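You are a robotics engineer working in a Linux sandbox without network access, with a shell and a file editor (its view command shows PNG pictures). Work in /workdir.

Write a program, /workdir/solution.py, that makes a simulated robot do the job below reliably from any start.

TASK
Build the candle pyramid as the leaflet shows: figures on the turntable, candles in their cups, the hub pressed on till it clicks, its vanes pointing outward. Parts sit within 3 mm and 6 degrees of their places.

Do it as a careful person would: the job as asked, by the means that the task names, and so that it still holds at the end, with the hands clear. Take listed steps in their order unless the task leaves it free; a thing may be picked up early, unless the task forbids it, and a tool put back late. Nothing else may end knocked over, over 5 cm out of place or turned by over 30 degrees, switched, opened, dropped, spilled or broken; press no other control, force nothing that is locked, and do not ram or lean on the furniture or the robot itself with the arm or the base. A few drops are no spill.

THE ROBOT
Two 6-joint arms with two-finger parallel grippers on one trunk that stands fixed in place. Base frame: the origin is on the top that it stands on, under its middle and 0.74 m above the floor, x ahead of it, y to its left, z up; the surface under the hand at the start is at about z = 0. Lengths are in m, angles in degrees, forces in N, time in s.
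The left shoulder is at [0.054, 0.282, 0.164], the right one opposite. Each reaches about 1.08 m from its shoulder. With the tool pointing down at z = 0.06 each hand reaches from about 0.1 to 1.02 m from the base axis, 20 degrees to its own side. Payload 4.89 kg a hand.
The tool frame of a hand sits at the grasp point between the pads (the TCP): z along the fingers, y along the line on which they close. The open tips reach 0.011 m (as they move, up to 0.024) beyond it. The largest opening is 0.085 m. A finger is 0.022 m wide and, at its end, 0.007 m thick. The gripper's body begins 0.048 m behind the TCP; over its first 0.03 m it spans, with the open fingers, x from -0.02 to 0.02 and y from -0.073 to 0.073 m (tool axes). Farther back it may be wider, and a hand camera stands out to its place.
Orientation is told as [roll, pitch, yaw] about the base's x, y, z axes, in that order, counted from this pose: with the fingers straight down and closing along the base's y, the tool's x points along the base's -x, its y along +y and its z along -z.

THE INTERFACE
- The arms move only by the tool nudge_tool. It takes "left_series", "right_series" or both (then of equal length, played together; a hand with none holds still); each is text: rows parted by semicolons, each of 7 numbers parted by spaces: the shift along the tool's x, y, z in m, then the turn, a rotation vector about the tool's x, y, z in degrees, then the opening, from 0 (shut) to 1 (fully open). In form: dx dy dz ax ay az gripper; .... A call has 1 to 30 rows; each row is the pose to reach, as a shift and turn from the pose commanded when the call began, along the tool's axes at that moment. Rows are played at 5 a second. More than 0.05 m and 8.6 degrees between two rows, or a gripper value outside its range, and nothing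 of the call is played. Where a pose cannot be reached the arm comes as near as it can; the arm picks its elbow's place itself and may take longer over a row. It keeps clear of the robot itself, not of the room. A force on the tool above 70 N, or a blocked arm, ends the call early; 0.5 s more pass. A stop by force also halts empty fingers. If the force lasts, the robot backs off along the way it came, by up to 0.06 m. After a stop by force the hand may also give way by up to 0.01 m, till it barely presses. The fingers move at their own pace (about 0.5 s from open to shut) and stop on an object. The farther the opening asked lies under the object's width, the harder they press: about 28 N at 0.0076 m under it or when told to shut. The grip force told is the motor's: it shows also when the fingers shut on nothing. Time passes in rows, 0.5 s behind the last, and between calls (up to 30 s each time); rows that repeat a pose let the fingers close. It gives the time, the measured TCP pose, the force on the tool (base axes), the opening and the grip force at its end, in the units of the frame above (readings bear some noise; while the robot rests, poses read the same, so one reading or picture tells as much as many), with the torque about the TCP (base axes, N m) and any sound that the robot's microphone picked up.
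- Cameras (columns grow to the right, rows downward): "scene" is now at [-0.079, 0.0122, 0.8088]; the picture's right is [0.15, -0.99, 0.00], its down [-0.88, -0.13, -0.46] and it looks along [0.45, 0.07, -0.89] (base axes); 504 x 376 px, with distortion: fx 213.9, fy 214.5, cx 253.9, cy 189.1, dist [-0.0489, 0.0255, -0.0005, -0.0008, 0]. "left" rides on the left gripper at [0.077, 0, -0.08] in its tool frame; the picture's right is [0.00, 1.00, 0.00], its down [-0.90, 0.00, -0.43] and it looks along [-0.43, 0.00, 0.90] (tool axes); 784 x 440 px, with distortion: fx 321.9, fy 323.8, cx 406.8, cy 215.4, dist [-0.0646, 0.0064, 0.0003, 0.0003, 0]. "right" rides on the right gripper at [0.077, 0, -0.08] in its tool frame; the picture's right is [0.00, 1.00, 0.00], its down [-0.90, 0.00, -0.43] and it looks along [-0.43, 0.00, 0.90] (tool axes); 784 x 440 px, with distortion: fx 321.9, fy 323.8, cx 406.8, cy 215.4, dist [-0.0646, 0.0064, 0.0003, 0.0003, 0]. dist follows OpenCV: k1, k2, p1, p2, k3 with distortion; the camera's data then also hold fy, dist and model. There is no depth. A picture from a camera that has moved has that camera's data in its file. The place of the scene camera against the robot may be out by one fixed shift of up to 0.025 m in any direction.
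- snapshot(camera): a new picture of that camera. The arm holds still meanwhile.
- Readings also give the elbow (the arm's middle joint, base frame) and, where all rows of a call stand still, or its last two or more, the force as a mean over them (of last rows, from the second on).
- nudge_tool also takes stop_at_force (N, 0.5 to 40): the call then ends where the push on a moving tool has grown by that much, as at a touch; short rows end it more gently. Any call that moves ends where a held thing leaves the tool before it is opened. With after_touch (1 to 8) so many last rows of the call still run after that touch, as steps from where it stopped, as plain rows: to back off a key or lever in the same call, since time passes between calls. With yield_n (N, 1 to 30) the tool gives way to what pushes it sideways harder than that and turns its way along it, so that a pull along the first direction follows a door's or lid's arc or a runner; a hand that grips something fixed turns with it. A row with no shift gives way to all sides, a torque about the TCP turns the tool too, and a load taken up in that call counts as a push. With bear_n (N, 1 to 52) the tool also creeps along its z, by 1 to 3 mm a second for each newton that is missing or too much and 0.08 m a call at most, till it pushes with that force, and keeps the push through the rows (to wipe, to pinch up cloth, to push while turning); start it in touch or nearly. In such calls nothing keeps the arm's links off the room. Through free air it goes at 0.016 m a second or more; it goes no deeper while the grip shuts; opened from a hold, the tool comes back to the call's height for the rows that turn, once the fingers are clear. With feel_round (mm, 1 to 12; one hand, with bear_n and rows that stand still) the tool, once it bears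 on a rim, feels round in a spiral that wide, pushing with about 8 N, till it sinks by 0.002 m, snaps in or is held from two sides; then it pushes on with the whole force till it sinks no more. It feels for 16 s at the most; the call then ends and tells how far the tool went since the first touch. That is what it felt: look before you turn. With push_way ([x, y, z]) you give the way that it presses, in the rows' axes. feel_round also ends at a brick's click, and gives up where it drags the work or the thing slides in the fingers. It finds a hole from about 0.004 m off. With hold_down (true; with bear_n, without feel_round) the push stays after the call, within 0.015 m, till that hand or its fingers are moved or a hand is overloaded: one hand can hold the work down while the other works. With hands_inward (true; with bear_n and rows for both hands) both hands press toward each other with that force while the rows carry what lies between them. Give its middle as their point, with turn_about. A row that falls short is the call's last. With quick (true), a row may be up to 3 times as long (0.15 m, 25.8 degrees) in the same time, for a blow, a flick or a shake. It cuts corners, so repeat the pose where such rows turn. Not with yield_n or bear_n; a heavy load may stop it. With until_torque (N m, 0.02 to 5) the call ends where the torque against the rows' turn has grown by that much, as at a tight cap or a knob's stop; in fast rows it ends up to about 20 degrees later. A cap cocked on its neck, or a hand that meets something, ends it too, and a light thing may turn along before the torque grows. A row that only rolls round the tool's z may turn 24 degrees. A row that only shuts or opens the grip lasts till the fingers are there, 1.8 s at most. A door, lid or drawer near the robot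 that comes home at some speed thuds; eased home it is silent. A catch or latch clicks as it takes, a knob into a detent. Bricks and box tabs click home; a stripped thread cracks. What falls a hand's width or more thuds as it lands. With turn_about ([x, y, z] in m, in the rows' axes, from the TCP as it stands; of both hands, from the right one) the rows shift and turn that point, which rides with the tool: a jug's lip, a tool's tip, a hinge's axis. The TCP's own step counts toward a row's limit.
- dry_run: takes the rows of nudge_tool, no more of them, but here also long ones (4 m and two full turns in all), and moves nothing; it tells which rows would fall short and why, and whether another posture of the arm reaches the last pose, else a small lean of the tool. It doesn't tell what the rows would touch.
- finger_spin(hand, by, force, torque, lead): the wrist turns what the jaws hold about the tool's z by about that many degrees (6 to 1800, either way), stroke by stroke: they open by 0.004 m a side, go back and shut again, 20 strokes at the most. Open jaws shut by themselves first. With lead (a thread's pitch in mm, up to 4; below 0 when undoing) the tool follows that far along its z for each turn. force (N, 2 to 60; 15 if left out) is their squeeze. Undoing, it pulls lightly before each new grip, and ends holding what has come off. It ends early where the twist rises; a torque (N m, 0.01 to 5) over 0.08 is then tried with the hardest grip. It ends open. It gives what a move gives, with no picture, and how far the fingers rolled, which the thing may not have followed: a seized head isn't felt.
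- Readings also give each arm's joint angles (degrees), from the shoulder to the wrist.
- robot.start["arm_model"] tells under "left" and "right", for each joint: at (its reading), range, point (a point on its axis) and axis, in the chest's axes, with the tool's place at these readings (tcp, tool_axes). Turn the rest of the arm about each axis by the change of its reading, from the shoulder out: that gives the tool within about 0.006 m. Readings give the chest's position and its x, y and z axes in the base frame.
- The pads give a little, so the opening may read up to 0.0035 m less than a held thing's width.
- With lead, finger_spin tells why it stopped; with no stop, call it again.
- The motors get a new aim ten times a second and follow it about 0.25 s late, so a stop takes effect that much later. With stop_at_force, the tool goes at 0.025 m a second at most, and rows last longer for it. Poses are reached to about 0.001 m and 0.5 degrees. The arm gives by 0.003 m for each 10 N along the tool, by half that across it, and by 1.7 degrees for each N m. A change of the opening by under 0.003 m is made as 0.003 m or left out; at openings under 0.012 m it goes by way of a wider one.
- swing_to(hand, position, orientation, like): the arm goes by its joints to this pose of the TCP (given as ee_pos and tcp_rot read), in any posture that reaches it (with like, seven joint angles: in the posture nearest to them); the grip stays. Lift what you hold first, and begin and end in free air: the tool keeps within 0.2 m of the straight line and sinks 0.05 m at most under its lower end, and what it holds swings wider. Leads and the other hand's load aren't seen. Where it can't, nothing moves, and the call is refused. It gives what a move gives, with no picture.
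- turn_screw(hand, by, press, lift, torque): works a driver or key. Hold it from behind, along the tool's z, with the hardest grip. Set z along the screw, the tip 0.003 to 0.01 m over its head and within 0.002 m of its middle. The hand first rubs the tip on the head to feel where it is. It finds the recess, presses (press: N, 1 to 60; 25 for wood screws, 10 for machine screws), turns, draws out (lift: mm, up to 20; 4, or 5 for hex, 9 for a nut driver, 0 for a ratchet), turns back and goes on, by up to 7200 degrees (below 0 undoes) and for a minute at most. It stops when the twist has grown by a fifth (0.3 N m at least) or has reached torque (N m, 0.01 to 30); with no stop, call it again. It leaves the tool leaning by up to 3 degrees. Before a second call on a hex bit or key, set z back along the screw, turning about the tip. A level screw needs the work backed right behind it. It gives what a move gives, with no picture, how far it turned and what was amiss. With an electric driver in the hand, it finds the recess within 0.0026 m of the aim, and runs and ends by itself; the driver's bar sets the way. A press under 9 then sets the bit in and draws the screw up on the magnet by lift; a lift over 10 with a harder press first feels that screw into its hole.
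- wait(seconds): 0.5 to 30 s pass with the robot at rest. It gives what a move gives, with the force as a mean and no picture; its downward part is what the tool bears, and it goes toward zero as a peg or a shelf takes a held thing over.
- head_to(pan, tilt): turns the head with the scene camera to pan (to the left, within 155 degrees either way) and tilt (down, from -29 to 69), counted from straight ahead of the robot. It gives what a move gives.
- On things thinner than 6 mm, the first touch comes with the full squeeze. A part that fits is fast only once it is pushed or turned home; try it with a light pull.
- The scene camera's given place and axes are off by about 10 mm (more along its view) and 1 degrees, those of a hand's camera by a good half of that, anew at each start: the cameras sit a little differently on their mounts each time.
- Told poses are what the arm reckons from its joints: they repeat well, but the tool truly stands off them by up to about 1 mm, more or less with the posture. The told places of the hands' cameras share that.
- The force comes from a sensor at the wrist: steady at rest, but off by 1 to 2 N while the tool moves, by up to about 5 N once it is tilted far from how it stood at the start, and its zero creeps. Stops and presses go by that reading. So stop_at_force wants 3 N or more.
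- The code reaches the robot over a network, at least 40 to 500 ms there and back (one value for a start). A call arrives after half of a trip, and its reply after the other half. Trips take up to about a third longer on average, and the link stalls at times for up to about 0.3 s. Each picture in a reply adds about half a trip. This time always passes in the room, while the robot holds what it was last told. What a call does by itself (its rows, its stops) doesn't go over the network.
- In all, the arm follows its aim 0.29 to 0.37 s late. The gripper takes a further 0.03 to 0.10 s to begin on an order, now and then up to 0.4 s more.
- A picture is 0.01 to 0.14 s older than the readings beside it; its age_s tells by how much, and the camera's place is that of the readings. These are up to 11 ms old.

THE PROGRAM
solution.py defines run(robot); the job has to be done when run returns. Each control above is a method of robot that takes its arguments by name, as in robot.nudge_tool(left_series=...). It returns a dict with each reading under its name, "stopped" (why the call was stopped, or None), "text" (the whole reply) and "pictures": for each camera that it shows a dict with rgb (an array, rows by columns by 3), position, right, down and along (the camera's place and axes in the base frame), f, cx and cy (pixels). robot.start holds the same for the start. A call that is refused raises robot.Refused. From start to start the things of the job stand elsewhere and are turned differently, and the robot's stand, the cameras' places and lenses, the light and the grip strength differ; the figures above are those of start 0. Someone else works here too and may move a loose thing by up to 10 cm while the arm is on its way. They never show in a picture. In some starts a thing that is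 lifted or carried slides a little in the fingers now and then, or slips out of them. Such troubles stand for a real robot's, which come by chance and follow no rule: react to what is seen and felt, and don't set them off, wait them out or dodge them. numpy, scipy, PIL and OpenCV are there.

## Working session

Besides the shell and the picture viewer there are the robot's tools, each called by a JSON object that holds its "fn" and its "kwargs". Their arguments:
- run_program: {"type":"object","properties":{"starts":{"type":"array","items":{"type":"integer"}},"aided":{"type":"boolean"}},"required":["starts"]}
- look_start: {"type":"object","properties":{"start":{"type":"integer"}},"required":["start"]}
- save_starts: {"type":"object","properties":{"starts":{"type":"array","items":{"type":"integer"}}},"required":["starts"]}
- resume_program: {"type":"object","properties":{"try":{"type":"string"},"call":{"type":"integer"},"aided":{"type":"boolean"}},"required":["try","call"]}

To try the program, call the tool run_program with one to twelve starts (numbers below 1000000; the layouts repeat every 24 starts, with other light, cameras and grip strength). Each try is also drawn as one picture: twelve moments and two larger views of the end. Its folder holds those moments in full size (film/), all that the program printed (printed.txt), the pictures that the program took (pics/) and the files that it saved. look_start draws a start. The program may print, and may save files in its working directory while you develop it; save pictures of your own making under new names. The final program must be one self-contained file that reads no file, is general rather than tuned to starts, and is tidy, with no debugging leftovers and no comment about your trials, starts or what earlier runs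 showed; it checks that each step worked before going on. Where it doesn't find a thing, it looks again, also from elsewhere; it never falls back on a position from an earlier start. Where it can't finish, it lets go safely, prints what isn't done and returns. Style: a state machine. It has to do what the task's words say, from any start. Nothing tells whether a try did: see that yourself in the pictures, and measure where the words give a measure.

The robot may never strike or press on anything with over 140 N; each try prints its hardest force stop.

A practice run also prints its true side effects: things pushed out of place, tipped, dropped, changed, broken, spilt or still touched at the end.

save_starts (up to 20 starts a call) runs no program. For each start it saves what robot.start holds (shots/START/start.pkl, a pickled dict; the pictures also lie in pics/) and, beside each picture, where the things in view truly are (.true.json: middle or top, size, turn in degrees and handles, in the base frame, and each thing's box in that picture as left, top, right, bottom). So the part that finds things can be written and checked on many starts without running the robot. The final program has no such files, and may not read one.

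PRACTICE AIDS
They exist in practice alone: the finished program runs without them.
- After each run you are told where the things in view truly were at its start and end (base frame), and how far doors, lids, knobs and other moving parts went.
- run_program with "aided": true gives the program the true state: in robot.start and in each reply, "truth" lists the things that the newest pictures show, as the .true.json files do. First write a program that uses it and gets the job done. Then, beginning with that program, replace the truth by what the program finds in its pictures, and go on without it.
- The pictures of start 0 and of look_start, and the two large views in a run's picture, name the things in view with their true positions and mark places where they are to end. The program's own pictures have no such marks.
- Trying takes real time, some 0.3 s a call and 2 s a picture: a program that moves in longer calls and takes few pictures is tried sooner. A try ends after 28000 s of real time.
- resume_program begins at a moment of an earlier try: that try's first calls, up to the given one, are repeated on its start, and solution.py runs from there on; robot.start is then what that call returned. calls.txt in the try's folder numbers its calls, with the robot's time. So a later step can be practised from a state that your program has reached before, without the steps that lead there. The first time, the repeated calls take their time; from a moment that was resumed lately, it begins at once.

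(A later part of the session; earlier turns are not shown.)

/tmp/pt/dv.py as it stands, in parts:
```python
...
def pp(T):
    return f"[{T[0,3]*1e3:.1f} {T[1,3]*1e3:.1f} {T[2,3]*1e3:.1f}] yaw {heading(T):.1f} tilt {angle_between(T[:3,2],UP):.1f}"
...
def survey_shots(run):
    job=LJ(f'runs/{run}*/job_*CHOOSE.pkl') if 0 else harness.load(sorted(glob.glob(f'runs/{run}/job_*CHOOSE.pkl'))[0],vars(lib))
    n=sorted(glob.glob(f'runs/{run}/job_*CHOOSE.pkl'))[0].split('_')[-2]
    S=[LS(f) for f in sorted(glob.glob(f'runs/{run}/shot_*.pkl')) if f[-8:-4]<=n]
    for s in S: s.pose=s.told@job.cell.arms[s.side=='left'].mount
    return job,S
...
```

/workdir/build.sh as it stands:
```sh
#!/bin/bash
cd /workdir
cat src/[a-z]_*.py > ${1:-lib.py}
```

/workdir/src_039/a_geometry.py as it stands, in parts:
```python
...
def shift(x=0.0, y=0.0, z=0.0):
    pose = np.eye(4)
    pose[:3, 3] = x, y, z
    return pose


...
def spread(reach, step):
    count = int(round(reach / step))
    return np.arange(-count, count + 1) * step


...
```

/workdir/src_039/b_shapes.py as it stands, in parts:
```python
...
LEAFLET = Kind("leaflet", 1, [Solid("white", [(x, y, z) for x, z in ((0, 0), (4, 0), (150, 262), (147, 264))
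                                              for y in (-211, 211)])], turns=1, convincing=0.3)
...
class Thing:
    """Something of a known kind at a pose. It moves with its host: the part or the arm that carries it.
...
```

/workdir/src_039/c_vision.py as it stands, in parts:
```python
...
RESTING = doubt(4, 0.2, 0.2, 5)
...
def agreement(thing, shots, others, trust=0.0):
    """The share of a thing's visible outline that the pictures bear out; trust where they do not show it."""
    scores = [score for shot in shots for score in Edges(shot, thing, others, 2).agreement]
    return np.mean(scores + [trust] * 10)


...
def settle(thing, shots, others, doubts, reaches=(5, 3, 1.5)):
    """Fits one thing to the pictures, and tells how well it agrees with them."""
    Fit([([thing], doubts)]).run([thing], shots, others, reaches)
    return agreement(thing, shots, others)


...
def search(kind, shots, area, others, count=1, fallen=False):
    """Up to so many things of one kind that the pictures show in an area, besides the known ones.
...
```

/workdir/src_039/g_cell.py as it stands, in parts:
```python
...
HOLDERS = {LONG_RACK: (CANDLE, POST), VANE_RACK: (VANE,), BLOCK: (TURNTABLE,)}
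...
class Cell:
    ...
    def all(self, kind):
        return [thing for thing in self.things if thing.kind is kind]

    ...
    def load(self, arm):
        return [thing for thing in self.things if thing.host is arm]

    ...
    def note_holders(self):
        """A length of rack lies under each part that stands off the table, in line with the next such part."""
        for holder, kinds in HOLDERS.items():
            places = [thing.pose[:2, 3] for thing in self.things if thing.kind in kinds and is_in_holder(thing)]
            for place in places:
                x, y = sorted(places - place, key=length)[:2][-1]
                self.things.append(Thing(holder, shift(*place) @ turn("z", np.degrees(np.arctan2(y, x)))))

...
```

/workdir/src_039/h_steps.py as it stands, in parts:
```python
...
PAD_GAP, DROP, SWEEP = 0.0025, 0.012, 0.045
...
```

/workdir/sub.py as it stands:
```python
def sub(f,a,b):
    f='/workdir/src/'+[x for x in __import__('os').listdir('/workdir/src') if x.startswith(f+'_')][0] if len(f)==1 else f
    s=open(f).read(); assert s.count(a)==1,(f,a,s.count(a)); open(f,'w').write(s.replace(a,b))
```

```bash
cd /workdir; export OMP_NUM_THREADS=1; cat > t.py <<'EOF'
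from dv import *
def find_ends(leaflet, shots, others):
    others=[o for o in others if o is not leaflet]
    trials=[Thing(LEAFLET, leaflet.pose @ shift(y=y)) for y in spread(0.1, 0.01)]
    sc=[settle(t, shots, others, RESTING,(6,4,2)) for t in trials]
    print(np.round(sc,2))
    leaflet.pose=trials[np.argmax(sc)].pose
for run in ('039_start175','025_start55','035_start127','039_start176','038_start158','035_start143','039_start172','039_start168'):
    j,S=survey_shots(run); c=j.cell; L=c.all(LEAFLET)[0]; T=[t for t in c.things if t.kind not in HOLDERS]
    a=agreement(L,S,T); p=pp(L.pose); t=time.time(); find_ends(L,S,T); print(run,round(a,2),p,'->',pp(L.pose),round(time.time()-t))
EOF
python3 t.py
```

```text
[0.34 0.39 0.37 0.4  0.38 0.37 0.35 0.35 0.35 0.35 0.37 0.37 0.38 0.5  0.76 0.7  0.7  0.35 0.34 0.38 0.39]
039_start175 0.36 [486.1 187.0 0.7] yaw -5.8 tilt 0.8 -> [489.6 229.5 0.9] yaw -5.6 tilt 0.3 2
[0.36 0.34 0.32 0.33 0.34 0.35 0.35 0.36 0.44 0.49 0.51 0.79 0.52 0.62 0.38 0.39 0.41 0.39 0.4  0.4  0.36]
025_start55 0.51 [489.5 221.9 0.9] yaw -4.7 tilt 2.2 -> [490.4 230.8 1.5] yaw -5.8 tilt 0.2 2
[0.39 0.37 0.38 0.36 0.37 0.41 0.4  0.41 0.55 0.71 0.85 0.77 0.73 0.39 0.4  0.43 0.44 0.43 0.43 0.38 0.39]
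035_start127 0.83 [489.4 229.4 1.8] yaw -5.7 tilt 0.3 -> [489.4 229.5 2.5] yaw -5.8 tilt 0.1 2
[0.44 0.42 0.41 0.42 0.43 0.45 0.45 0.45 0.58 0.62 0.9  0.81 0.73 0.4  0.41 0.46 0.46 0.46 0.45 0.41 0.42]
039_start176 0.88 [520.9 207.3 1.3] yaw 1.4 tilt 0.5 -> [521.0 207.3 1.7] yaw 1.3 tilt 0.5 2
[0.45 0.43 0.43 0.41 0.43 0.43 0.43 0.44 0.57 0.69 0.89 0.78 0.78 0.42 0.4  0.44 0.44 0.45 0.44 0.39 0.41]
038_start158 0.82 [524.8 218.3 1.5] yaw -1.1 tilt 0.8 -> [524.1 218.0 2.0] yaw -1.2 tilt 0.8 2
[0.45 0.44 0.44 0.4  0.42 0.44 0.42 0.38 0.64 0.56 0.89 0.73 0.42 0.38 0.37 0.41 0.41 0.42 0.39 0.35 0.36]
035_start143 0.86 [446.1 179.5 1.9] yaw 6.2 tilt 0.0 -> [445.9 179.4 2.6] yaw 6.1 tilt 0.3 2
[0.41 0.38 0.42 0.4  0.43 0.44 0.44 0.45 0.58 0.74 0.88 0.76 0.69 0.41 0.39 0.43 0.42 0.44 0.42 0.35 0.38]
039_start172 0.82 [460.6 100.6 1.7] yaw 2.3 tilt 0.2 -> [460.4 100.6 2.4] yaw 2.2 tilt 0.2 2
[0.47 0.44 0.45 0.47 0.46 0.45 0.45 0.42 0.59 0.78 0.89 0.76 0.71 0.43 0.42 0.46 0.45 0.44 0.44 0.4  0.41]
039_start168 0.84 [516.3 188.4 1.6] yaw 0.7 tilt 0.6 -> [516.0 188.5 2.0] yaw 0.6 tilt 0.6 2
```

```bash
cd /workdir; export OMP_NUM_THREADS=1; cat > e.py <<'EOF'
from sub import sub
sub('c', "def find_slid(", '''def find_ends(leaflet, shots, others):
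    """Slides the leaflet along itself to where the edges suit best, since its colour is much like the walls'."""
    others = [other for other in others if other is not leaflet]
    trials = [Thing(LEAFLET, leaflet.pose @ shift(y=y)) for y in spread(0.15, 0.01)]
    leaflet.pose = max(trials, key=lambda trial: settle(trial, shots, others, RESTING, (6, 4, 2))).pose


def find_slid(''')
sub('g', '''        self.note_holders()
''', '''        for leaflet in self.all(LEAFLET):
            find_ends(leaflet, shots, self.things)
        self.note_holders()
''')
EOF
python3 e.py; ./build.sh; python3 - <<'EOF'
import pickle,glob,re,collections
D=pickle.load(open('v/leaf.pkl','rb')); print([r for k in D for r,p,a,b in D[k] if b is None])
C=collections.defaultdict(list)
for f in sorted(glob.glob('runs/03[3-9]*/log.txt')):
    if f[5:8] in('033','034','036') or 'SCEN' in open(f).read(): continue
    st=int(re.search(r'start(\d+)',f)[1]); k=None; s=open(f).read().split('FORCED DROP')[0]
    for l in s.splitlines():
        if l.startswith('GRIP'): k=l.split()[2]
        if l.startswith('GRASP') and (float(l.split()[3])>3.3 or 'False' not in l): C[st%24].append(f"{st}:{k} {l.split()[3]}{'' if 'False' in l else ' STOP'}")
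for k in sorted(C): print(k,C[k])
EOF
for r in runs/03[589]_*; do echo -n "$(basename $r | sed s/_start/:/) $(grep -c ^BACK_OUT $r/log.txt) | "; done; echo; cat runs/03[589]_*/log.txt | awk '/^BACK_OUT/{n++; k=$3} /^CARRY/{if(n)print k,n; n=0}' | sort | uniq -c; cat runs/03[589]_*/log.txt | grep '^GRIP' -A4 | grep agree | awk '{print $2,$3}' | sort -k1,1 -k2,2n | awk '{c[$1]++; if(c[$1]<4) printf "%s %s; ",$1,$2}'
```

```text
['021_start36', '021_start24', '022_start46', '021_start39']
0 ['144:vane 3.5', '144:vane 3.4', '168:vane 3.4', '168:vane 3.7']
1 ['145:snowman 4.1', '169:vane 4.0']
3 ['147:vane 3.4', '147:vane 4.0', '171:vane 3.4']
4 ['172:turntable 3.4', '172:vane 3.4', '172:vane 6.2 STOP', '172:vane 3.8']
5 ['125:snowman 4.5']
7 ['127:vane 5.5', '175:turntable 3.4']
9 ['153:snowman 3.8', '177:snowman 5.0']
10 ['154:snowman 6.0', '178:snowman 4.7']
12 ['156:snowman 5.6', '180:snowman 10.6']
16 ['160:vane 4.0', '184:vane 3.9']
18 ['138:snowman 7.5']
21 ['141:snowman 5.9', '165:snowman 6.2', '165:vane 3.8']
22 ['142:snowman 1.0 STOP', '142:snowman 4.0', '166:snowman 7.9']
23 ['143:snowman 10.7']
035:125 0 | 035:126 0 | 035:127 0 | 035:137 0 | 035:138 0 | 035:139 0 | 035:140 0 | 035:141 0 | 035:142 1 | 035:143 0 | 038:113 0 | 038:114 0 | 038:115 0 | 038:116 0 | 038:157 0 | 038:158 0 | 038:159 0 | 038:160 1 | 038:165 1 | 038:166 0 | 039:168 0 | 039:169 0 | 039:170 0 | 039:171 1 | 039:172 0 | 039:175 0 | 039:176 0 | 039:177 0 | 039:178 0 | 039:180 0 | 039:181 0 | 039:184 0 | 
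      1 candle 1
      1 post 1
      2 turntable 1
candle 0.74; candle 0.75; candle 0.75; crossbar 0.77; crossbar 0.88; crossbar 0.88; fir 0.00; fir 0.02; fir 0.13; hub 0.88; hub 0.89; hub 0.90; post 0.64; post 0.74; post 0.74; snowman 0.70; snowman 0.71; snowman 0.72; turntable 0.75; turntable 0.80; turntable 0.90; vane 0.67; vane 0.72; vane 0.75; 
```

```bash
cd /workdir; ./build.sh solution.py; cp solution.py final_040.py; cp -r src src_040; tail -5 solution.py; python3 -c "import solution"; rm -rf runs/00* runs/01*
```

```text
def run(robot):
    job = Job(robot)
    while job.state is not State.DONE:
        job.advance()
```

{"fn": "run_program", "kwargs": {"starts": [173,174,179,182,183,185,186,187,188,190,191,199]}}

```text
start 173: the program ran to its end; ended at 2550 s after 1110 calls; force stops 0; side effects: none; picture: runs/040_start173/film.png
truly, at the start (base frame, m): pyramid base middle [0.224, -0.083, 0.017], turned -92.0 degrees; turntable middle [0.238, 0.229, 0.1], turned 124.0 degrees; snowman middle [0.22, 0.363, 0.023], turned -62.0 degrees; turned post middle [0.397, 0.226, 0.093], turned -85.0 degrees; turned post middle [0.401, 0.18, 0.093], turned -85.0 degrees; small candle middle [0.405, 0.134, 0.044], turned -85.0 degrees; small candle middle [0.409, 0.088, 0.044], turned -85.0 degrees; small candle middle [0.413, 0.043, 0.044], turned -85.0 degrees; small candle middle [0.417, -0.003, 0.044], turned -85.0 degrees; crossbar middle [0.452, -0.505, 0.006], turned 94.0 degrees; fan vane middle [0.29, -0.222, 0.018], turned 0.0 degrees; fan vane middle [0.29, -0.284, 0.018], turned 0.0 degrees; fan vane middle [0.29, -0.347, 0.018], turned 0.0 degrees; fan vane middle [0.51, -0.201, 0.018], turned -14.0 degrees; fan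 vane middle [0.496, -0.261, 0.018], turned -14.0 degrees; fan vane middle [0.482, -0.321, 0.018], turned -13.0 degrees
truly, at the end (base frame, m): pyramid base middle [0.224, -0.083, 0.017], turned -92.0 degrees; turntable middle [0.224, -0.083, 0.116], turned -93.0 degrees; turned fir middle [0.191, -0.081, 0.071], turned -54.0 degrees; snowman middle [0.257, -0.085, 0.066], turned 87.0 degrees; turned post middle [0.222, -0.155, 0.101], turned 167.0 degrees; turned post middle [0.226, -0.011, 0.101], turned -169.0 degrees; small candle middle [0.281, -0.03, 0.052], turned 138.0 degrees; small candle middle [0.277, -0.141, 0.052], turned 106.0 degrees; small candle middle [0.167, -0.136, 0.052], turned -172.0 degrees; small candle middle [0.171, -0.026, 0.052], turned -135.0 degrees; crossbar middle [0.224, -0.083, 0.176], turned 88.0 degrees; fan vane middle [0.228, -0.017, 0.229], turned 87.0 degrees; fan vane middle [0.28, -0.12, 0.229], turned -33.0 degrees; fan vane middle [0.284, -0.053, 0.229], turned 27.0 degrees; fan vane middle [0.22, -0.15, 0.228], turned -93.0 degrees; fan vane middle [0.165, -0.113, 0.229], turned -153.0 degrees
CARRY: the left arm was held up: stopped in row 6 (left hand): the held thing left the tool; the commanded pose is now the measured one
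The fir has slipped out.
CARRY: the right arm was held up: stopped in row 17 (right hand): the held thing left the tool; the commanded pose is now the measured one
The hub has slipped out.
GRIP: the hub is not where it was
GRIP: the hub is not where it was
LINE_UP: the vane does not line up
CARRY: there is no way to the seat
CARRY: there is no way to the seat
CHECK: the vane does not sit right
GRIP: the vane is not where it was
GRIP: the vane is not where it was
The pyramid is built.

start 174: the program ran to its end; ended at 1402 s after 690 calls; force stops 0; side effects: none; picture: runs/040_start174/film.png
truly, at the start (base frame, m): pyramid base middle [0.317, -0.064, 0.017], turned -91.0 degrees; turntable middle [0.197, 0.248, 0.1], turned 81.0 degrees; snowman middle [0.318, 0.225, 0.023], turned 56.0 degrees; turned post middle [0.433, 0.323, 0.093], turned -95.0 degrees; turned post middle [0.428, 0.277, 0.093], turned -95.0 degrees; small candle middle [0.424, 0.231, 0.044], turned -95.0 degrees; small candle middle [0.42, 0.186, 0.044], turned -95.0 degrees; small candle middle [0.416, 0.14, 0.044], turned -95.0 degrees; small candle middle [0.412, 0.094, 0.044], turned -95.0 degrees; crossbar middle [0.406, -0.491, 0.006], turned 93.0 degrees; fan vane middle [0.285, -0.264, 0.018], turned -20.0 degrees; fan vane middle [0.264, -0.323, 0.018], turned -19.0 degrees; fan vane middle [0.244, -0.381, 0.018], turned -19.0 degrees; fan vane middle [0.523, -0.224, 0.018], turned -17.0 degrees; fan vane middle [0.505, -0.283, 0.018], turned -17.0 degrees; fan vane middle [0.487, -0.342, 0.018], turned -17.0 degrees
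truly, at the end (base frame, m): pyramid base middle [0.317, -0.064, 0.017], turned -91.0 degrees; turntable middle [0.317, -0.064, 0.116], turned 89.0 degrees; turned fir middle [0.284, -0.063, 0.071], turned -92.0 degrees; snowman middle [0.35, -0.064, 0.066], turned 87.0 degrees; turned post middle [0.315, -0.136, 0.101], turned 126.0 degrees; turned post middle [0.319, 0.008, 0.101], turned 46.0 degrees; small candle middle [0.373, -0.01, 0.052], turned 103.0 degrees; small candle middle [0.263, -0.007, 0.052], turned 165.0 degrees; small candle middle [0.261, -0.118, 0.052], turned -48.0 degrees; small candle middle [0.371, -0.121, 0.052], turned 112.0 degrees; crossbar middle [0.317, -0.064, 0.176], turned 89.0 degrees; fan vane middle [0.259, -0.096, 0.229], turned -151.0 degrees; fan vane middle [0.375, -0.031, 0.229], turned 29.0 degrees; fan vane middle [0.316, -0.13, 0.229], turned -91.0 degrees; fan vane middle [0.374, -0.097, 0.229], turned -31.0 degrees; fan vane middle [0.26, -0.029, 0.228], turned 149.0 degrees
GRIP: the crossbar is not where it was
The pyramid is built.

start 179: the program ran to its end; ended at 1356 s after 642 calls; force stops 0; side effects: none; picture: runs/040_start179/film.png
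truly, at the start (base frame, m): pyramid base middle [0.336, 0.037, 0.017], turned -82.0 degrees; turntable middle [0.131, -0.016, 0.1], turned 96.0 degrees; turned fir middle [0.438, 0.516, 0.028], turned 42.0 degrees; snowman middle [0.475, 0.281, 0.023], turned 0.0 degrees; turned post middle [0.368, 0.427, 0.093], turned -94.0 degrees; turned post middle [0.366, 0.381, 0.093], turned -94.0 degrees; small candle middle [0.363, 0.335, 0.044], turned -94.0 degrees; small candle middle [0.36, 0.289, 0.044], turned -94.0 degrees; small candle middle [0.357, 0.243, 0.044], turned -94.0 degrees; small candle middle [0.354, 0.197, 0.044], turned -94.0 degrees; crossbar middle [0.339, -0.383, 0.006], turned 4.0 degrees; fan vane middle [0.229, -0.131, 0.018], turned -14.0 degrees; fan vane middle [0.215, -0.191, 0.018], turned -14.0 degrees; fan vane middle [0.2, -0.252, 0.018], turned -14.0 degrees; fan vane middle [0.39, -0.188, 0.018], turned 5.0 degrees; fan vane middle [0.396, -0.249, 0.018], turned 5.0 degrees
truly, at the end (base frame, m): pyramid base middle [0.336, 0.037, 0.017], turned -82.0 degrees; turntable middle [0.336, 0.037, 0.116], turned 99.0 degrees; turned fir middle [0.304, 0.032, 0.071], turned -99.0 degrees; snowman middle [0.369, 0.043, 0.066], turned 99.0 degrees; turned post middle [0.346, -0.034, 0.101], turned 46.0 degrees; turned post middle [0.326, 0.108, 0.101], turned -151.0 degrees; small candle middle [0.398, -0.01, 0.052], turned 50.0 degrees; small candle middle [0.29, -0.026, 0.052], turned -123.0 degrees; small candle middle [0.383, 0.099, 0.052], turned 70.0 degrees; small candle middle [0.274, 0.084, 0.052], turned -10.0 degrees; crossbar middle [0.336, 0.037, 0.176], turned 98.0 degrees; fan vane middle [0.398, 0.014, 0.229],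 turned -20.0 degrees; fan vane middle [0.273, 0.06, 0.228], turned 160.0 degrees; fan vane middle [0.285, -0.005, 0.228], turned -140.0 degrees; fan vane middle [0.387, 0.08, 0.229], turned 40.0 degrees; fan vane middle [0.324, 0.103, 0.228], turned 100.0 degrees
The pyramid is built.

start 182: the program ran to its end; ended at 1372 s after 632 calls; force stops 0; side effects: none; picture: runs/040_start182/film.png
truly, at the start (base frame, m): pyramid base middle [0.262, 0.016, 0.017], turned 90.0 degrees; turntable middle [0.167, 0.24, 0.093], turned 48.0 degrees; turned fir middle [0.44, 0.277, 0.028], turned -141.0 degrees; snowman middle [0.464, 0.505, 0.023], turned -137.0 degrees; turned post middle [0.35, 0.423, 0.093], turned -85.0 degrees; turned post middle [0.354, 0.377, 0.093], turned -85.0 degrees; small candle middle [0.357, 0.332, 0.044], turned -85.0 degrees; small candle middle [0.361, 0.286, 0.044], turned -85.0 degrees; small candle middle [0.365, 0.24, 0.044], turned -85.0 degrees; small candle middle [0.368, 0.194, 0.044], turned -85.0 degrees; crossbar middle [0.596, -0.329, 0.006], turned 92.0 degrees; fan vane middle [0.285, -0.14, 0.018], turned -6.0 degrees; fan vane middle [0.279, -0.202, 0.018], turned -6.0 degrees; fan vane middle [0.272, -0.263, 0.018], turned -6.0 degrees; fan vane middle [0.488, -0.051, 0.018], turned -15.0 degrees; fan vane middle [0.472, -0.111, 0.018], turned -15.0 degrees
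truly, at the end (base frame, m): pyramid base middle [0.261, 0.016, 0.017], turned 90.0 degrees; turntable middle [0.261, 0.016, 0.116], turned 90.0 degrees; turned fir middle [0.294, 0.016, 0.071], turned 156.0 degrees; snowman middle [0.228, 0.016, 0.066], turned -91.0 degrees; turned post middle [0.261, -0.056, 0.101], turned -160.0 degrees; turned post middle [0.261, 0.088, 0.101], turned 66.0 degrees; small candle middle [0.206, -0.039, 0.052], turned -9.0 degrees; small candle middle [0.316, -0.039, 0.052], turned 69.0 degrees; small candle middle [0.206, 0.071, 0.052], turned -6.0 degrees; small candle middle [0.316, 0.071, 0.052], turned 91.0 degrees; crossbar middle [0.261, 0.016, 0.176], turned -90.0 degrees; fan vane middle [0.204, 0.049, 0.229], turned 150.0 degrees; fan vane middle [0.262, -0.05, 0.229], turned -90.0 degrees; fan vane middle [0.319, 0.05, 0.228], turned 30.0 degrees; fan vane middle [0.32, -0.017, 0.228], turned -30.0 degrees; fan vane middle [0.261, 0.083, 0.229], turned 90.0 degrees
The pyramid is built.

start 183: the program ran to its end; ended at 1378 s after 648 calls; force stops 0; side effects: none; picture: runs/040_start183/film.png
truly, at the start (base frame, m): pyramid base middle [0.291, -0.067, 0.017], turned 97.0 degrees; turntable middle [0.274, 0.176, 0.108], turned -105.0 degrees; turned fir middle [0.447, 0.131, 0.028], turned 21.0 degrees; snowman middle [0.127, 0.05, 0.023], turned 35.0 degrees; turned post middle [0.385, 0.315, 0.093], turned -90.0 degrees; turned post middle [0.385, 0.269, 0.093], turned -90.0 degrees; small candle middle [0.385, 0.223, 0.044], turned -90.0 degrees; small candle middle [0.385, 0.177, 0.044], turned -90.0 degrees; small candle middle [0.385, 0.131, 0.044], turned -90.0 degrees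; small candle middle [0.385, 0.085, 0.044], turned -90.0 degrees; crossbar middle [0.203, -0.538, 0.006], turned 177.0 degrees; fan vane middle [0.289, -0.238, 0.018], turned -17.0 degrees; fan vane middle [0.271, -0.298, 0.018], turned -17.0 degrees; fan vane middle [0.253, -0.357, 0.018], turned -17.0 degrees; fan vane middle [0.525, -0.166, 0.018], turned 12.0 degrees; fan vane middle [0.538, -0.227, 0.018], turned 12.0 degrees
truly, at the end (base frame, m): pyramid base middle [0.292, -0.068, 0.017], turned 97.0 degrees; turntable middle [0.292, -0.068, 0.116], turned -84.0 degrees; turned fir middle [0.26, -0.071, 0.071], turned 11.0 degrees; snowman middle [0.325, -0.064, 0.065], turned 99.0 degrees; turned post middle [0.283, 0.004, 0.101], turned 21.0 degrees; turned post middle [0.301, -0.139, 0.101], turned 73.0 degrees; small candle middle [0.34, -0.006, 0.052], turned -111.0 degrees; small candle middle [0.354, -0.116, 0.052], turned 142.0 degrees; small candle middle [0.244, -0.129, 0.052], turned 161.0 degrees; small candle middle [0.23, -0.02, 0.052], turned 149.0 degrees; crossbar middle [0.292, -0.068, 0.176], turned 97.0 degrees; fan vane middle [0.3, -0.134, 0.228], turned -83.0 degrees; fan vane middle [0.346, -0.028, 0.229], turned 37.0 degrees; fan vane middle [0.285, -0.002, 0.229], turned 97.0 degrees; fan vane middle [0.354, -0.094, 0.228], turned -23.0 degrees; fan vane middle [0.239, -0.108, 0.229], turned -143.0 degrees
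The pyramid is built.

start 185: the program ran to its end; ended at 1651 s after 658 calls; force stops 0; side effects: none; picture: runs/040_start185/film.png
truly, at the start (base frame, m): pyramid base middle [0.379, -0.029, 0.017], turned -89.0 degrees; turntable middle [0.103, 0.188, 0.093], turned -130.0 degrees; turned fir middle [0.323, 0.283, 0.028], turned 163.0 degrees; snowman middle [0.345, 0.34, 0.023], turned 35.0 degrees; turned post middle [0.434, 0.338, 0.093], turned -85.0 degrees; turned post middle [0.439, 0.292, 0.093], turned -85.0 degrees; small candle middle [0.443, 0.247, 0.044], turned -85.0 degrees; small candle middle [0.447, 0.201, 0.044], turned -85.0 degrees; small candle middle [0.451, 0.155, 0.044], turned -85.0 degrees; small candle middle [0.455, 0.109, 0.044], turned -85.0 degrees; crossbar middle [0.435, -0.494, 0.006], turned 88.0 degrees; fan vane middle [0.135, -0.146, 0.018], turned 29.0 degrees; fan vane middle [0.166, -0.2, 0.018], turned 29.0 degrees; fan vane middle [0.196, -0.254, 0.018], turned 29.0 degrees; fan vane middle [0.449, -0.208, 0.018], turned 32.0 degrees; fan vane middle [0.483, -0.261, 0.018], turned 32.0 degrees
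truly, at the end (base frame, m): pyramid base middle [0.38, -0.029, 0.017], turned -88.0 degrees; turntable middle [0.38, -0.03, 0.116], turned -88.0 degrees; turned fir middle [0.413, -0.028, 0.071], turned -55.0 degrees; snowman middle [0.347, -0.031, 0.066], turned -89.0 degrees; turned post middle [0.381, -0.101, 0.101], turned -132.0 degrees; turned post middle [0.378, 0.043, 0.101], turned -171.0 degrees; small candle middle [0.436, -0.083, 0.052], turned 94.0 degrees; small candle middle [0.323, 0.024, 0.052], turned 13.0 degrees; small candle middle [0.433, 0.027, 0.052], turned -178.0 degrees; small candle middle [0.326, -0.086, 0.052], turned -47.0 degrees; crossbar middle [0.38, -0.029, 0.176], turned 92.0 degrees; fan vane middle [0.321, 0.002, 0.229], turned 152.0 degrees; fan vane middle [0.439, -0.061, 0.228], turned -28.0 degrees; fan vane middle [0.378, 0.037, 0.229], turned 92.0 degrees; fan vane middle [0.383, -0.096, 0.228], turned -88.0 degrees; fan vane middle [0.437, 0.006, 0.228], turned 32.0 degrees
The pyramid is built.

start 186: the program ran to its end; ended at 1555 s after 721 calls; force stops 0; side effects: none; picture: runs/040_start186/film.png
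truly, at the start (base frame, m): pyramid base middle [0.253, -0.05, 0.017], turned 93.0 degrees; turntable middle [0.264, 0.235, 0.1], turned -21.0 degrees; turned fir middle [0.159, 0.269, 0.028], turned -158.0 degrees; snowman middle [0.195, 0.375, 0.023], turned -57.0 degrees; turned post middle [0.464, 0.338, 0.093], turned -102.0 degrees; turned post middle [0.455, 0.293, 0.093], turned -102.0 degrees; small candle middle [0.446, 0.248, 0.044], turned -102.0 degrees; small candle middle [0.436, 0.203, 0.044], turned -102.0 degrees; small candle middle [0.427, 0.158, 0.044], turned -102.0 degrees; small candle middle [0.418, 0.113, 0.044], turned -102.0 degrees; crossbar middle [0.347, -0.479, 0.006], turned -115.0 degrees; fan vane middle [0.286, -0.201, 0.018], turned 0.0 degrees; fan vane middle [0.286, -0.263, 0.018], turned 0.0 degrees; fan vane middle [0.287, -0.325, 0.018], turned 1.0 degrees; fan vane middle [0.542, -0.186, 0.018], turned 0.0 degrees; fan vane middle [0.543, -0.248, 0.018], turned 0.0 degrees
truly, at the end (base frame, m): pyramid base middle [0.254, -0.05, 0.017], turned 93.0 degrees; turntable middle [0.254, -0.05, 0.116], turned -88.0 degrees; turned fir middle [0.221, -0.051, 0.071], turned 74.0 degrees; snowman middle [0.287, -0.049, 0.066], turned 92.0 degrees; turned post middle [0.251, 0.022, 0.101], turned -111.0 degrees; turned post middle [0.257, -0.122, 0.101], turned -148.0 degrees; small candle middle [0.201, -0.107, 0.052], turned -174.0 degrees; small candle middle [0.311, -0.103, 0.052], turned 111.0 degrees; small candle middle [0.306, 0.008, 0.052], turned 64.0 degrees; small candle middle [0.196, 0.003, 0.052], turned 171.0 degrees; crossbar middle [0.254, -0.05, 0.176], turned -87.0 degrees; fan vane middle [0.197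, -0.086, 0.228], turned -148.0 degrees; fan vane middle [0.312, -0.082, 0.229], turned -28.0 degrees; fan vane middle [0.194, -0.019, 0.229], turned 152.0 degrees; fan vane middle [0.256, -0.117, 0.228], turned -88.0 degrees; fan vane middle [0.251, 0.016, 0.229], turned 92.0 degrees
CARRY: there is no way to the seat
CARRY: there is no way to the seat
CARRY: there is no way to the seat
The pyramid is built.

start 187: the program ran to its end; ended at 1342 s after 644 calls; force stops 0; side effects: none; picture: runs/040_start187/film.png
truly, at the start (base frame, m): pyramid base middle [0.226, -0.012, 0.017], turned 2.0 degrees; turntable middle [0.197, 0.288, 0.1], turned 167.0 degrees; snowman middle [0.415, 0.419, 0.023], turned 55.0 degrees; turned post middle [0.439, 0.319, 0.093], turned -102.0 degrees; turned post middle [0.429, 0.274, 0.093], turned -102.0 degrees; small candle middle [0.42, 0.229, 0.044], turned -102.0 degrees; small candle middle [0.411, 0.184, 0.044], turned -102.0 degrees; small candle middle [0.401, 0.139, 0.044], turned -102.0 degrees; small candle middle [0.392, 0.094, 0.044], turned -102.0 degrees; crossbar middle [0.487, -0.372, 0.006], turned 174.0 degrees; fan vane middle [0.301, -0.202, 0.018], turned -4.0 degrees; fan vane middle [0.297, -0.264, 0.018], turned -4.0 degrees; fan vane middle [0.293, -0.326, 0.018], turned -4.0 degrees; fan vane middle [0.481, -0.143, 0.018], turned -9.0 degrees; fan vane middle [0.472, -0.205, 0.018], turned -9.0 degrees; fan vane middle [0.463, -0.266, 0.018], turned -8.0 degrees
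truly, at the end (base frame, m): pyramid base middle [0.225, -0.012, 0.017], turned 2.0 degrees; turntable middle [0.225, -0.012, 0.116], turned 2.0 degrees; turned fir middle [0.227, -0.045, 0.071], turned 133.0 degrees; snowman middle [0.224, 0.021, 0.066], turned -177.0 degrees; turned post middle [0.153, -0.015, 0.101], turned 76.0 degrees; turned post middle [0.297, -0.009, 0.101], turned 38.0 degrees; small candle middle [0.172, -0.069, 0.052], turned -6.0 degrees; small candle middle [0.168, 0.041, 0.052], turned 148.0 degrees; small candle middle [0.283, -0.065, 0.052], turned -7.0 degrees; small candle middle [0.279, 0.045, 0.052], turned 19.0 degrees; crossbar middle [0.225, -0.012, 0.176], turned -178.0 degrees; fan vane middle [0.261, -0.069, 0.228], turned -58.0 degrees; fan vane middle [0.159, -0.014, 0.229], turned -178.0 degrees; fan vane middle [0.292, -0.01, 0.229], turned 2.0 degrees; fan vane middle [0.194, -0.071, 0.228], turned -118.0 degrees; fan vane middle [0.19, 0.045, 0.229], turned 122.0 degrees
The pyramid is built.

start 188: the program ran to its end; ended at 1537 s after 645 calls; force stops 0; side effects: none; picture: runs/040_start188/film.png
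truly, at the start (base frame, m): pyramid base middle [0.204, -0.082, 0.017], turned -91.0 degrees; turntable middle [0.085, 0.175, 0.1], turned -18.0 degrees; turned fir middle [0.209, 0.419, 0.028], turned 38.0 degrees; snowman middle [0.179, 0.108, 0.023], turned 88.0 degrees; turned post middle [0.463, 0.267, 0.093], turned -101.0 degrees; turned post middle [0.454, 0.222, 0.093], turned -101.0 degrees; small candle middle [0.446, 0.177, 0.044], turned -101.0 degrees; small candle middle [0.437, 0.132, 0.044], turned -101.0 degrees; small candle middle [0.428, 0.086, 0.044], turned -101.0 degrees; small candle middle [0.42, 0.041, 0.044], turned -101.0 degrees; crossbar middle [0.315, -0.546, 0.006], turned -3.0 degrees; fan vane middle [0.252, -0.235, 0.018], turned -12.0 degrees; fan vane middle [0.239, -0.296, 0.018], turned -12.0 degrees; fan vane middle [0.227, -0.357, 0.018], turned -12.0 degrees; fan vane middle [0.438, -0.235, 0.018], turned 12.0 degrees; fan vane middle [0.451, -0.296, 0.018], turned 12.0 degrees
truly, at the end (base frame, m): pyramid base middle [0.204, -0.082, 0.017], turned -90.0 degrees; turntable middle [0.204, -0.082, 0.116], turned -92.0 degrees; turned fir middle [0.171, -0.081, 0.071], turned -71.0 degrees; snowman middle [0.237, -0.083, 0.066], turned 87.0 degrees; turned post middle [0.204, -0.154, 0.101], turned -134.0 degrees; turned post middle [0.205, -0.01, 0.101], turned -124.0 degrees; small candle middle [0.26, -0.027, 0.052], turned 113.0 degrees; small candle middle [0.149, -0.137, 0.052], turned -62.0 degrees; small candle middle [0.259, -0.138, 0.052], turned 103.0 degrees; small candle middle [0.15, -0.027, 0.052], turned -135.0 degrees; crossbar middle [0.204, -0.082, 0.176], turned -90.0 degrees; fan vane middle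 [0.146, -0.115, 0.228], turned -151.0 degrees; fan vane middle [0.206, -0.016, 0.229], turned 89.0 degrees; fan vane middle [0.263, -0.051, 0.229], turned 29.0 degrees; fan vane middle [0.148, -0.048, 0.229], turned 149.0 degrees; fan vane middle [0.262, -0.117, 0.228], turned -31.0 degrees
The pyramid is built.

start 190: the program ran to its end; ended at 1601 s after 643 calls; force stops 0; side effects: none; picture: runs/040_start190/film.png
truly, at the start (base frame, m): pyramid base middle [0.379, 0.008, 0.017], turned 179.0 degrees; turntable middle [0.141, 0.054, 0.108], turned -70.0 degrees; turned fir middle [0.258, 0.288, 0.028], turned -68.0 degrees; snowman middle [0.25, 0.378, 0.023], turned -140.0 degrees; turned post middle [0.359, 0.372, 0.093], turned -80.0 degrees; turned post middle [0.366, 0.327, 0.093], turned -80.0 degrees; small candle middle [0.374, 0.282, 0.044], turned -80.0 degrees; small candle middle [0.382, 0.236, 0.044], turned -80.0 degrees; small candle middle [0.389, 0.191, 0.044], turned -80.0 degrees; small candle middle [0.397, 0.146, 0.044], turned -80.0 degrees; crossbar middle [0.538, -0.417, 0.006], turned 101.0 degrees; fan vane middle [0.228, -0.132, 0.018], turned 5.0 degrees; fan vane middle [0.233, -0.194, 0.018], turned 5.0 degrees; fan vane middle [0.239, -0.256, 0.018], turned 5.0 degrees; fan vane middle [0.441, -0.205, 0.018], turned -18.0 degrees; fan vane middle [0.422, -0.264, 0.018], turned -18.0 degrees
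truly, at the end (base frame, m): pyramid base middle [0.379, 0.008, 0.017], turned 179.0 degrees; turntable middle [0.379, 0.008, 0.116], turned 178.0 degrees; turned fir middle [0.38, 0.041, 0.071], turned 95.0 degrees; snowman middle [0.378, -0.025, 0.066], turned -2.0 degrees; turned post middle [0.451, 0.007, 0.101], turned -39.0 degrees; turned post middle [0.307, 0.009, 0.101], turned -91.0 degrees; small candle middle [0.435, 0.062, 0.052], turned -137.0 degrees; small candle middle [0.433, -0.048, 0.052], turned 96.0 degrees; small candle middle [0.325, 0.064, 0.052], turned -102.0 degrees; small candle middle [0.323, -0.046, 0.052], turned -19.0 degrees; crossbar middle [0.379, 0.008, 0.176], turned -1.0 degrees; fan vane middle [0.345, -0.049, 0.229], turned -121.0 degrees; fan vane middle [0.446, 0.007, 0.228], turned -1.0 degrees; fan vane middle [0.313, 0.01, 0.229], turned 179.0 degrees; fan vane middle [0.411, -0.051, 0.229], turned -61.0 degrees; fan vane middle [0.347, 0.067, 0.229], turned 119.0 degrees
The pyramid is built.

start 191: the program ran to its end; ended at 1607 s after 714 calls; force stops 0; side effects: none; picture: runs/040_start191/film.png
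truly, at the start (base frame, m): pyramid base middle [0.275, 0.085, 0.017], turned -88.0 degrees; turntable middle [0.033, 0.151, 0.1], turned 162.0 degrees; snowman middle [0.253, 0.454, 0.023], turned 52.0 degrees; turned post middle [0.334, 0.455, 0.093], turned -83.0 degrees; turned post middle [0.34, 0.41, 0.093], turned -83.0 degrees; small candle middle [0.346, 0.364, 0.044], turned -83.0 degrees; small candle middle [0.351, 0.318, 0.044], turned -83.0 degrees; small candle middle [0.357, 0.273, 0.044], turned -83.0 degrees; small candle middle [0.363, 0.227, 0.044], turned -83.0 degrees; crossbar middle [0.356, -0.339, 0.006], turned -158.0 degrees; fan vane middle [0.244, -0.057, 0.018], turned 1.0 degrees; fan vane middle [0.245, -0.119, 0.018], turned 1.0 degrees; fan vane middle [0.246, -0.181, 0.018], turned 1.0 degrees; fan vane middle [0.396, -0.109, 0.018], turned 36.0 degrees; fan vane middle [0.433, -0.159, 0.018], turned 36.0 degrees; fan vane middle [0.47, -0.209, 0.018], turned 36.0 degrees
truly, at the end (base frame, m): pyramid base middle [0.276, 0.085, 0.017], turned -87.0 degrees; turntable middle [0.276, 0.084, 0.116], turned -86.0 degrees; turned fir middle [0.243, 0.082, 0.071], turned 42.0 degrees; snowman middle [0.309, 0.087, 0.066], turned 94.0 degrees; turned post middle [0.273, 0.157, 0.101], turned 170.0 degrees; turned post middle [0.279, 0.012, 0.101], turned -152.0 degrees; small candle middle [0.333, 0.032, 0.052], turned 36.0 degrees; small candle middle [0.328, 0.142, 0.052], turned 17.0 degrees; small candle middle [0.218, 0.137, 0.052], turned 12.0 degrees; small candle middle [0.223, 0.027, 0.052], turned -42.0 degrees; crossbar middle [0.276, 0.085, 0.176], turned -88.0 degrees; fan vane middle [0.271, 0.151, 0.229], turned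 94.0 degrees; fan vane middle [0.22, 0.047, 0.228], turned -146.0 degrees; fan vane middle [0.331, 0.121, 0.229], turned 34.0 degrees; fan vane middle [0.336, 0.055, 0.229], turned -26.0 degrees; fan vane middle [0.216, 0.114, 0.229], turned 154.0 degrees
CHECK: the snowman does not sit right
The pyramid is built.

start 199: the program ran to its end; ended at 2575 s after 1181 calls; force stops 0; side effects: none; picture: runs/040_start199/film.png
truly, at the start (base frame, m): pyramid base middle [0.341, 0.04, 0.017], turned 176.0 degrees; turntable middle [0.157, 0.297, 0.093], turned 104.0 degrees; turned fir middle [0.348, 0.334, 0.028], turned 100.0 degrees; snowman middle [0.269, 0.459, 0.023], turned 112.0 degrees; turned post middle [0.416, 0.44, 0.093], turned -88.0 degrees; turned post middle [0.417, 0.394, 0.093], turned -88.0 degrees; small candle middle [0.419, 0.348, 0.044], turned -88.0 degrees; small candle middle [0.42, 0.302, 0.044], turned -88.0 degrees; small candle middle [0.422, 0.256, 0.044], turned -88.0 degrees; small candle middle [0.423, 0.21, 0.044], turned -88.0 degrees; crossbar middle [0.33, -0.393, 0.006], turned -154.0 degrees; fan vane middle [0.297, -0.136, 0.018], turned -1.0 degrees; fan vane middle [0.297, -0.198, 0.018], turned -1.0 degrees; fan vane middle [0.297, -0.26, 0.018], turned 0.0 degrees; fan vane middle [0.545, -0.056, 0.018], turned 0.0 degrees; fan vane middle [0.545, -0.118, 0.018], turned 0.0 degrees
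truly, at the end (base frame, m): pyramid base middle [0.343, 0.049, 0.017], turned 177.0 degrees; turntable middle [0.343, 0.05, 0.116], turned 4.0 degrees; turned fir middle [0.341, 0.082, 0.071], turned -17.0 degrees; snowman middle [0.345, 0.017, 0.066], turned 4.0 degrees; turned post middle [0.415, 0.045, 0.101], turned -170.0 degrees; turned post middle [0.271, 0.053, 0.101], turned -109.0 degrees; small candle middle [0.291, 0.107, 0.052], turned 163.0 degrees; small candle middle [0.395, -0.009, 0.052], turned -18.0 degrees; small candle middle [0.401, 0.101, 0.052], turned -137.0 degrees; small candle middle [0.285, -0.003, 0.052], turned -33.0 degrees; crossbar middle [0.343, 0.049, 0.176], turned 177.0 degrees; fan vane middle [0.373, 0.11, 0.228], turned 64.0 degrees; fan vane middle [0.314, -0.01, 0.229], turned -116.0 degrees; fan vane middle [0.38, -0.005, 0.229], turned -56.0 degrees; fan vane middle [0.277, 0.045, 0.229], turned -176.0 degrees; fan vane middle [0.306, 0.105, 0.228], turned 124.0 degrees
GRIP: the snowman does not come away
The snowman has slipped out.
GRIP: the snowman does not come away
The snowman has slipped out.
BACK_OUT: the snowman does not go in
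BACK_OUT: the snowman does not go in
BACK_OUT: the snowman does not go in
CHECK: the snowman does not sit right
CHECK: the snowman does not sit right
The pyramid is built.
```

```bash
cd /workdir && cmp solution.py final_040.py && echo same && wc -l solution.py && ls runs | tail -15 && ls runs/040_start199 runs/040_start199/film
```

```text
same
2035 solution.py
039_start180
039_start181
039_start184
040_start173
040_start174
040_start179
040_start182
040_start183
040_start185
040_start186
040_start187
040_start188
040_start190
040_start191
040_start199
runs/040_start199:
calls.txt
film
film.png
pics
printed.txt
solution.py

runs/040_start199/film:
00_0s.png
01_51s.png
02_152s.png
03_218s.png
04_358s.png
05_599s.png
06_927s.png
07_1209s.png
08_1489s.png
09_1742s.png
10_2142s.png
11_2575s.png
```

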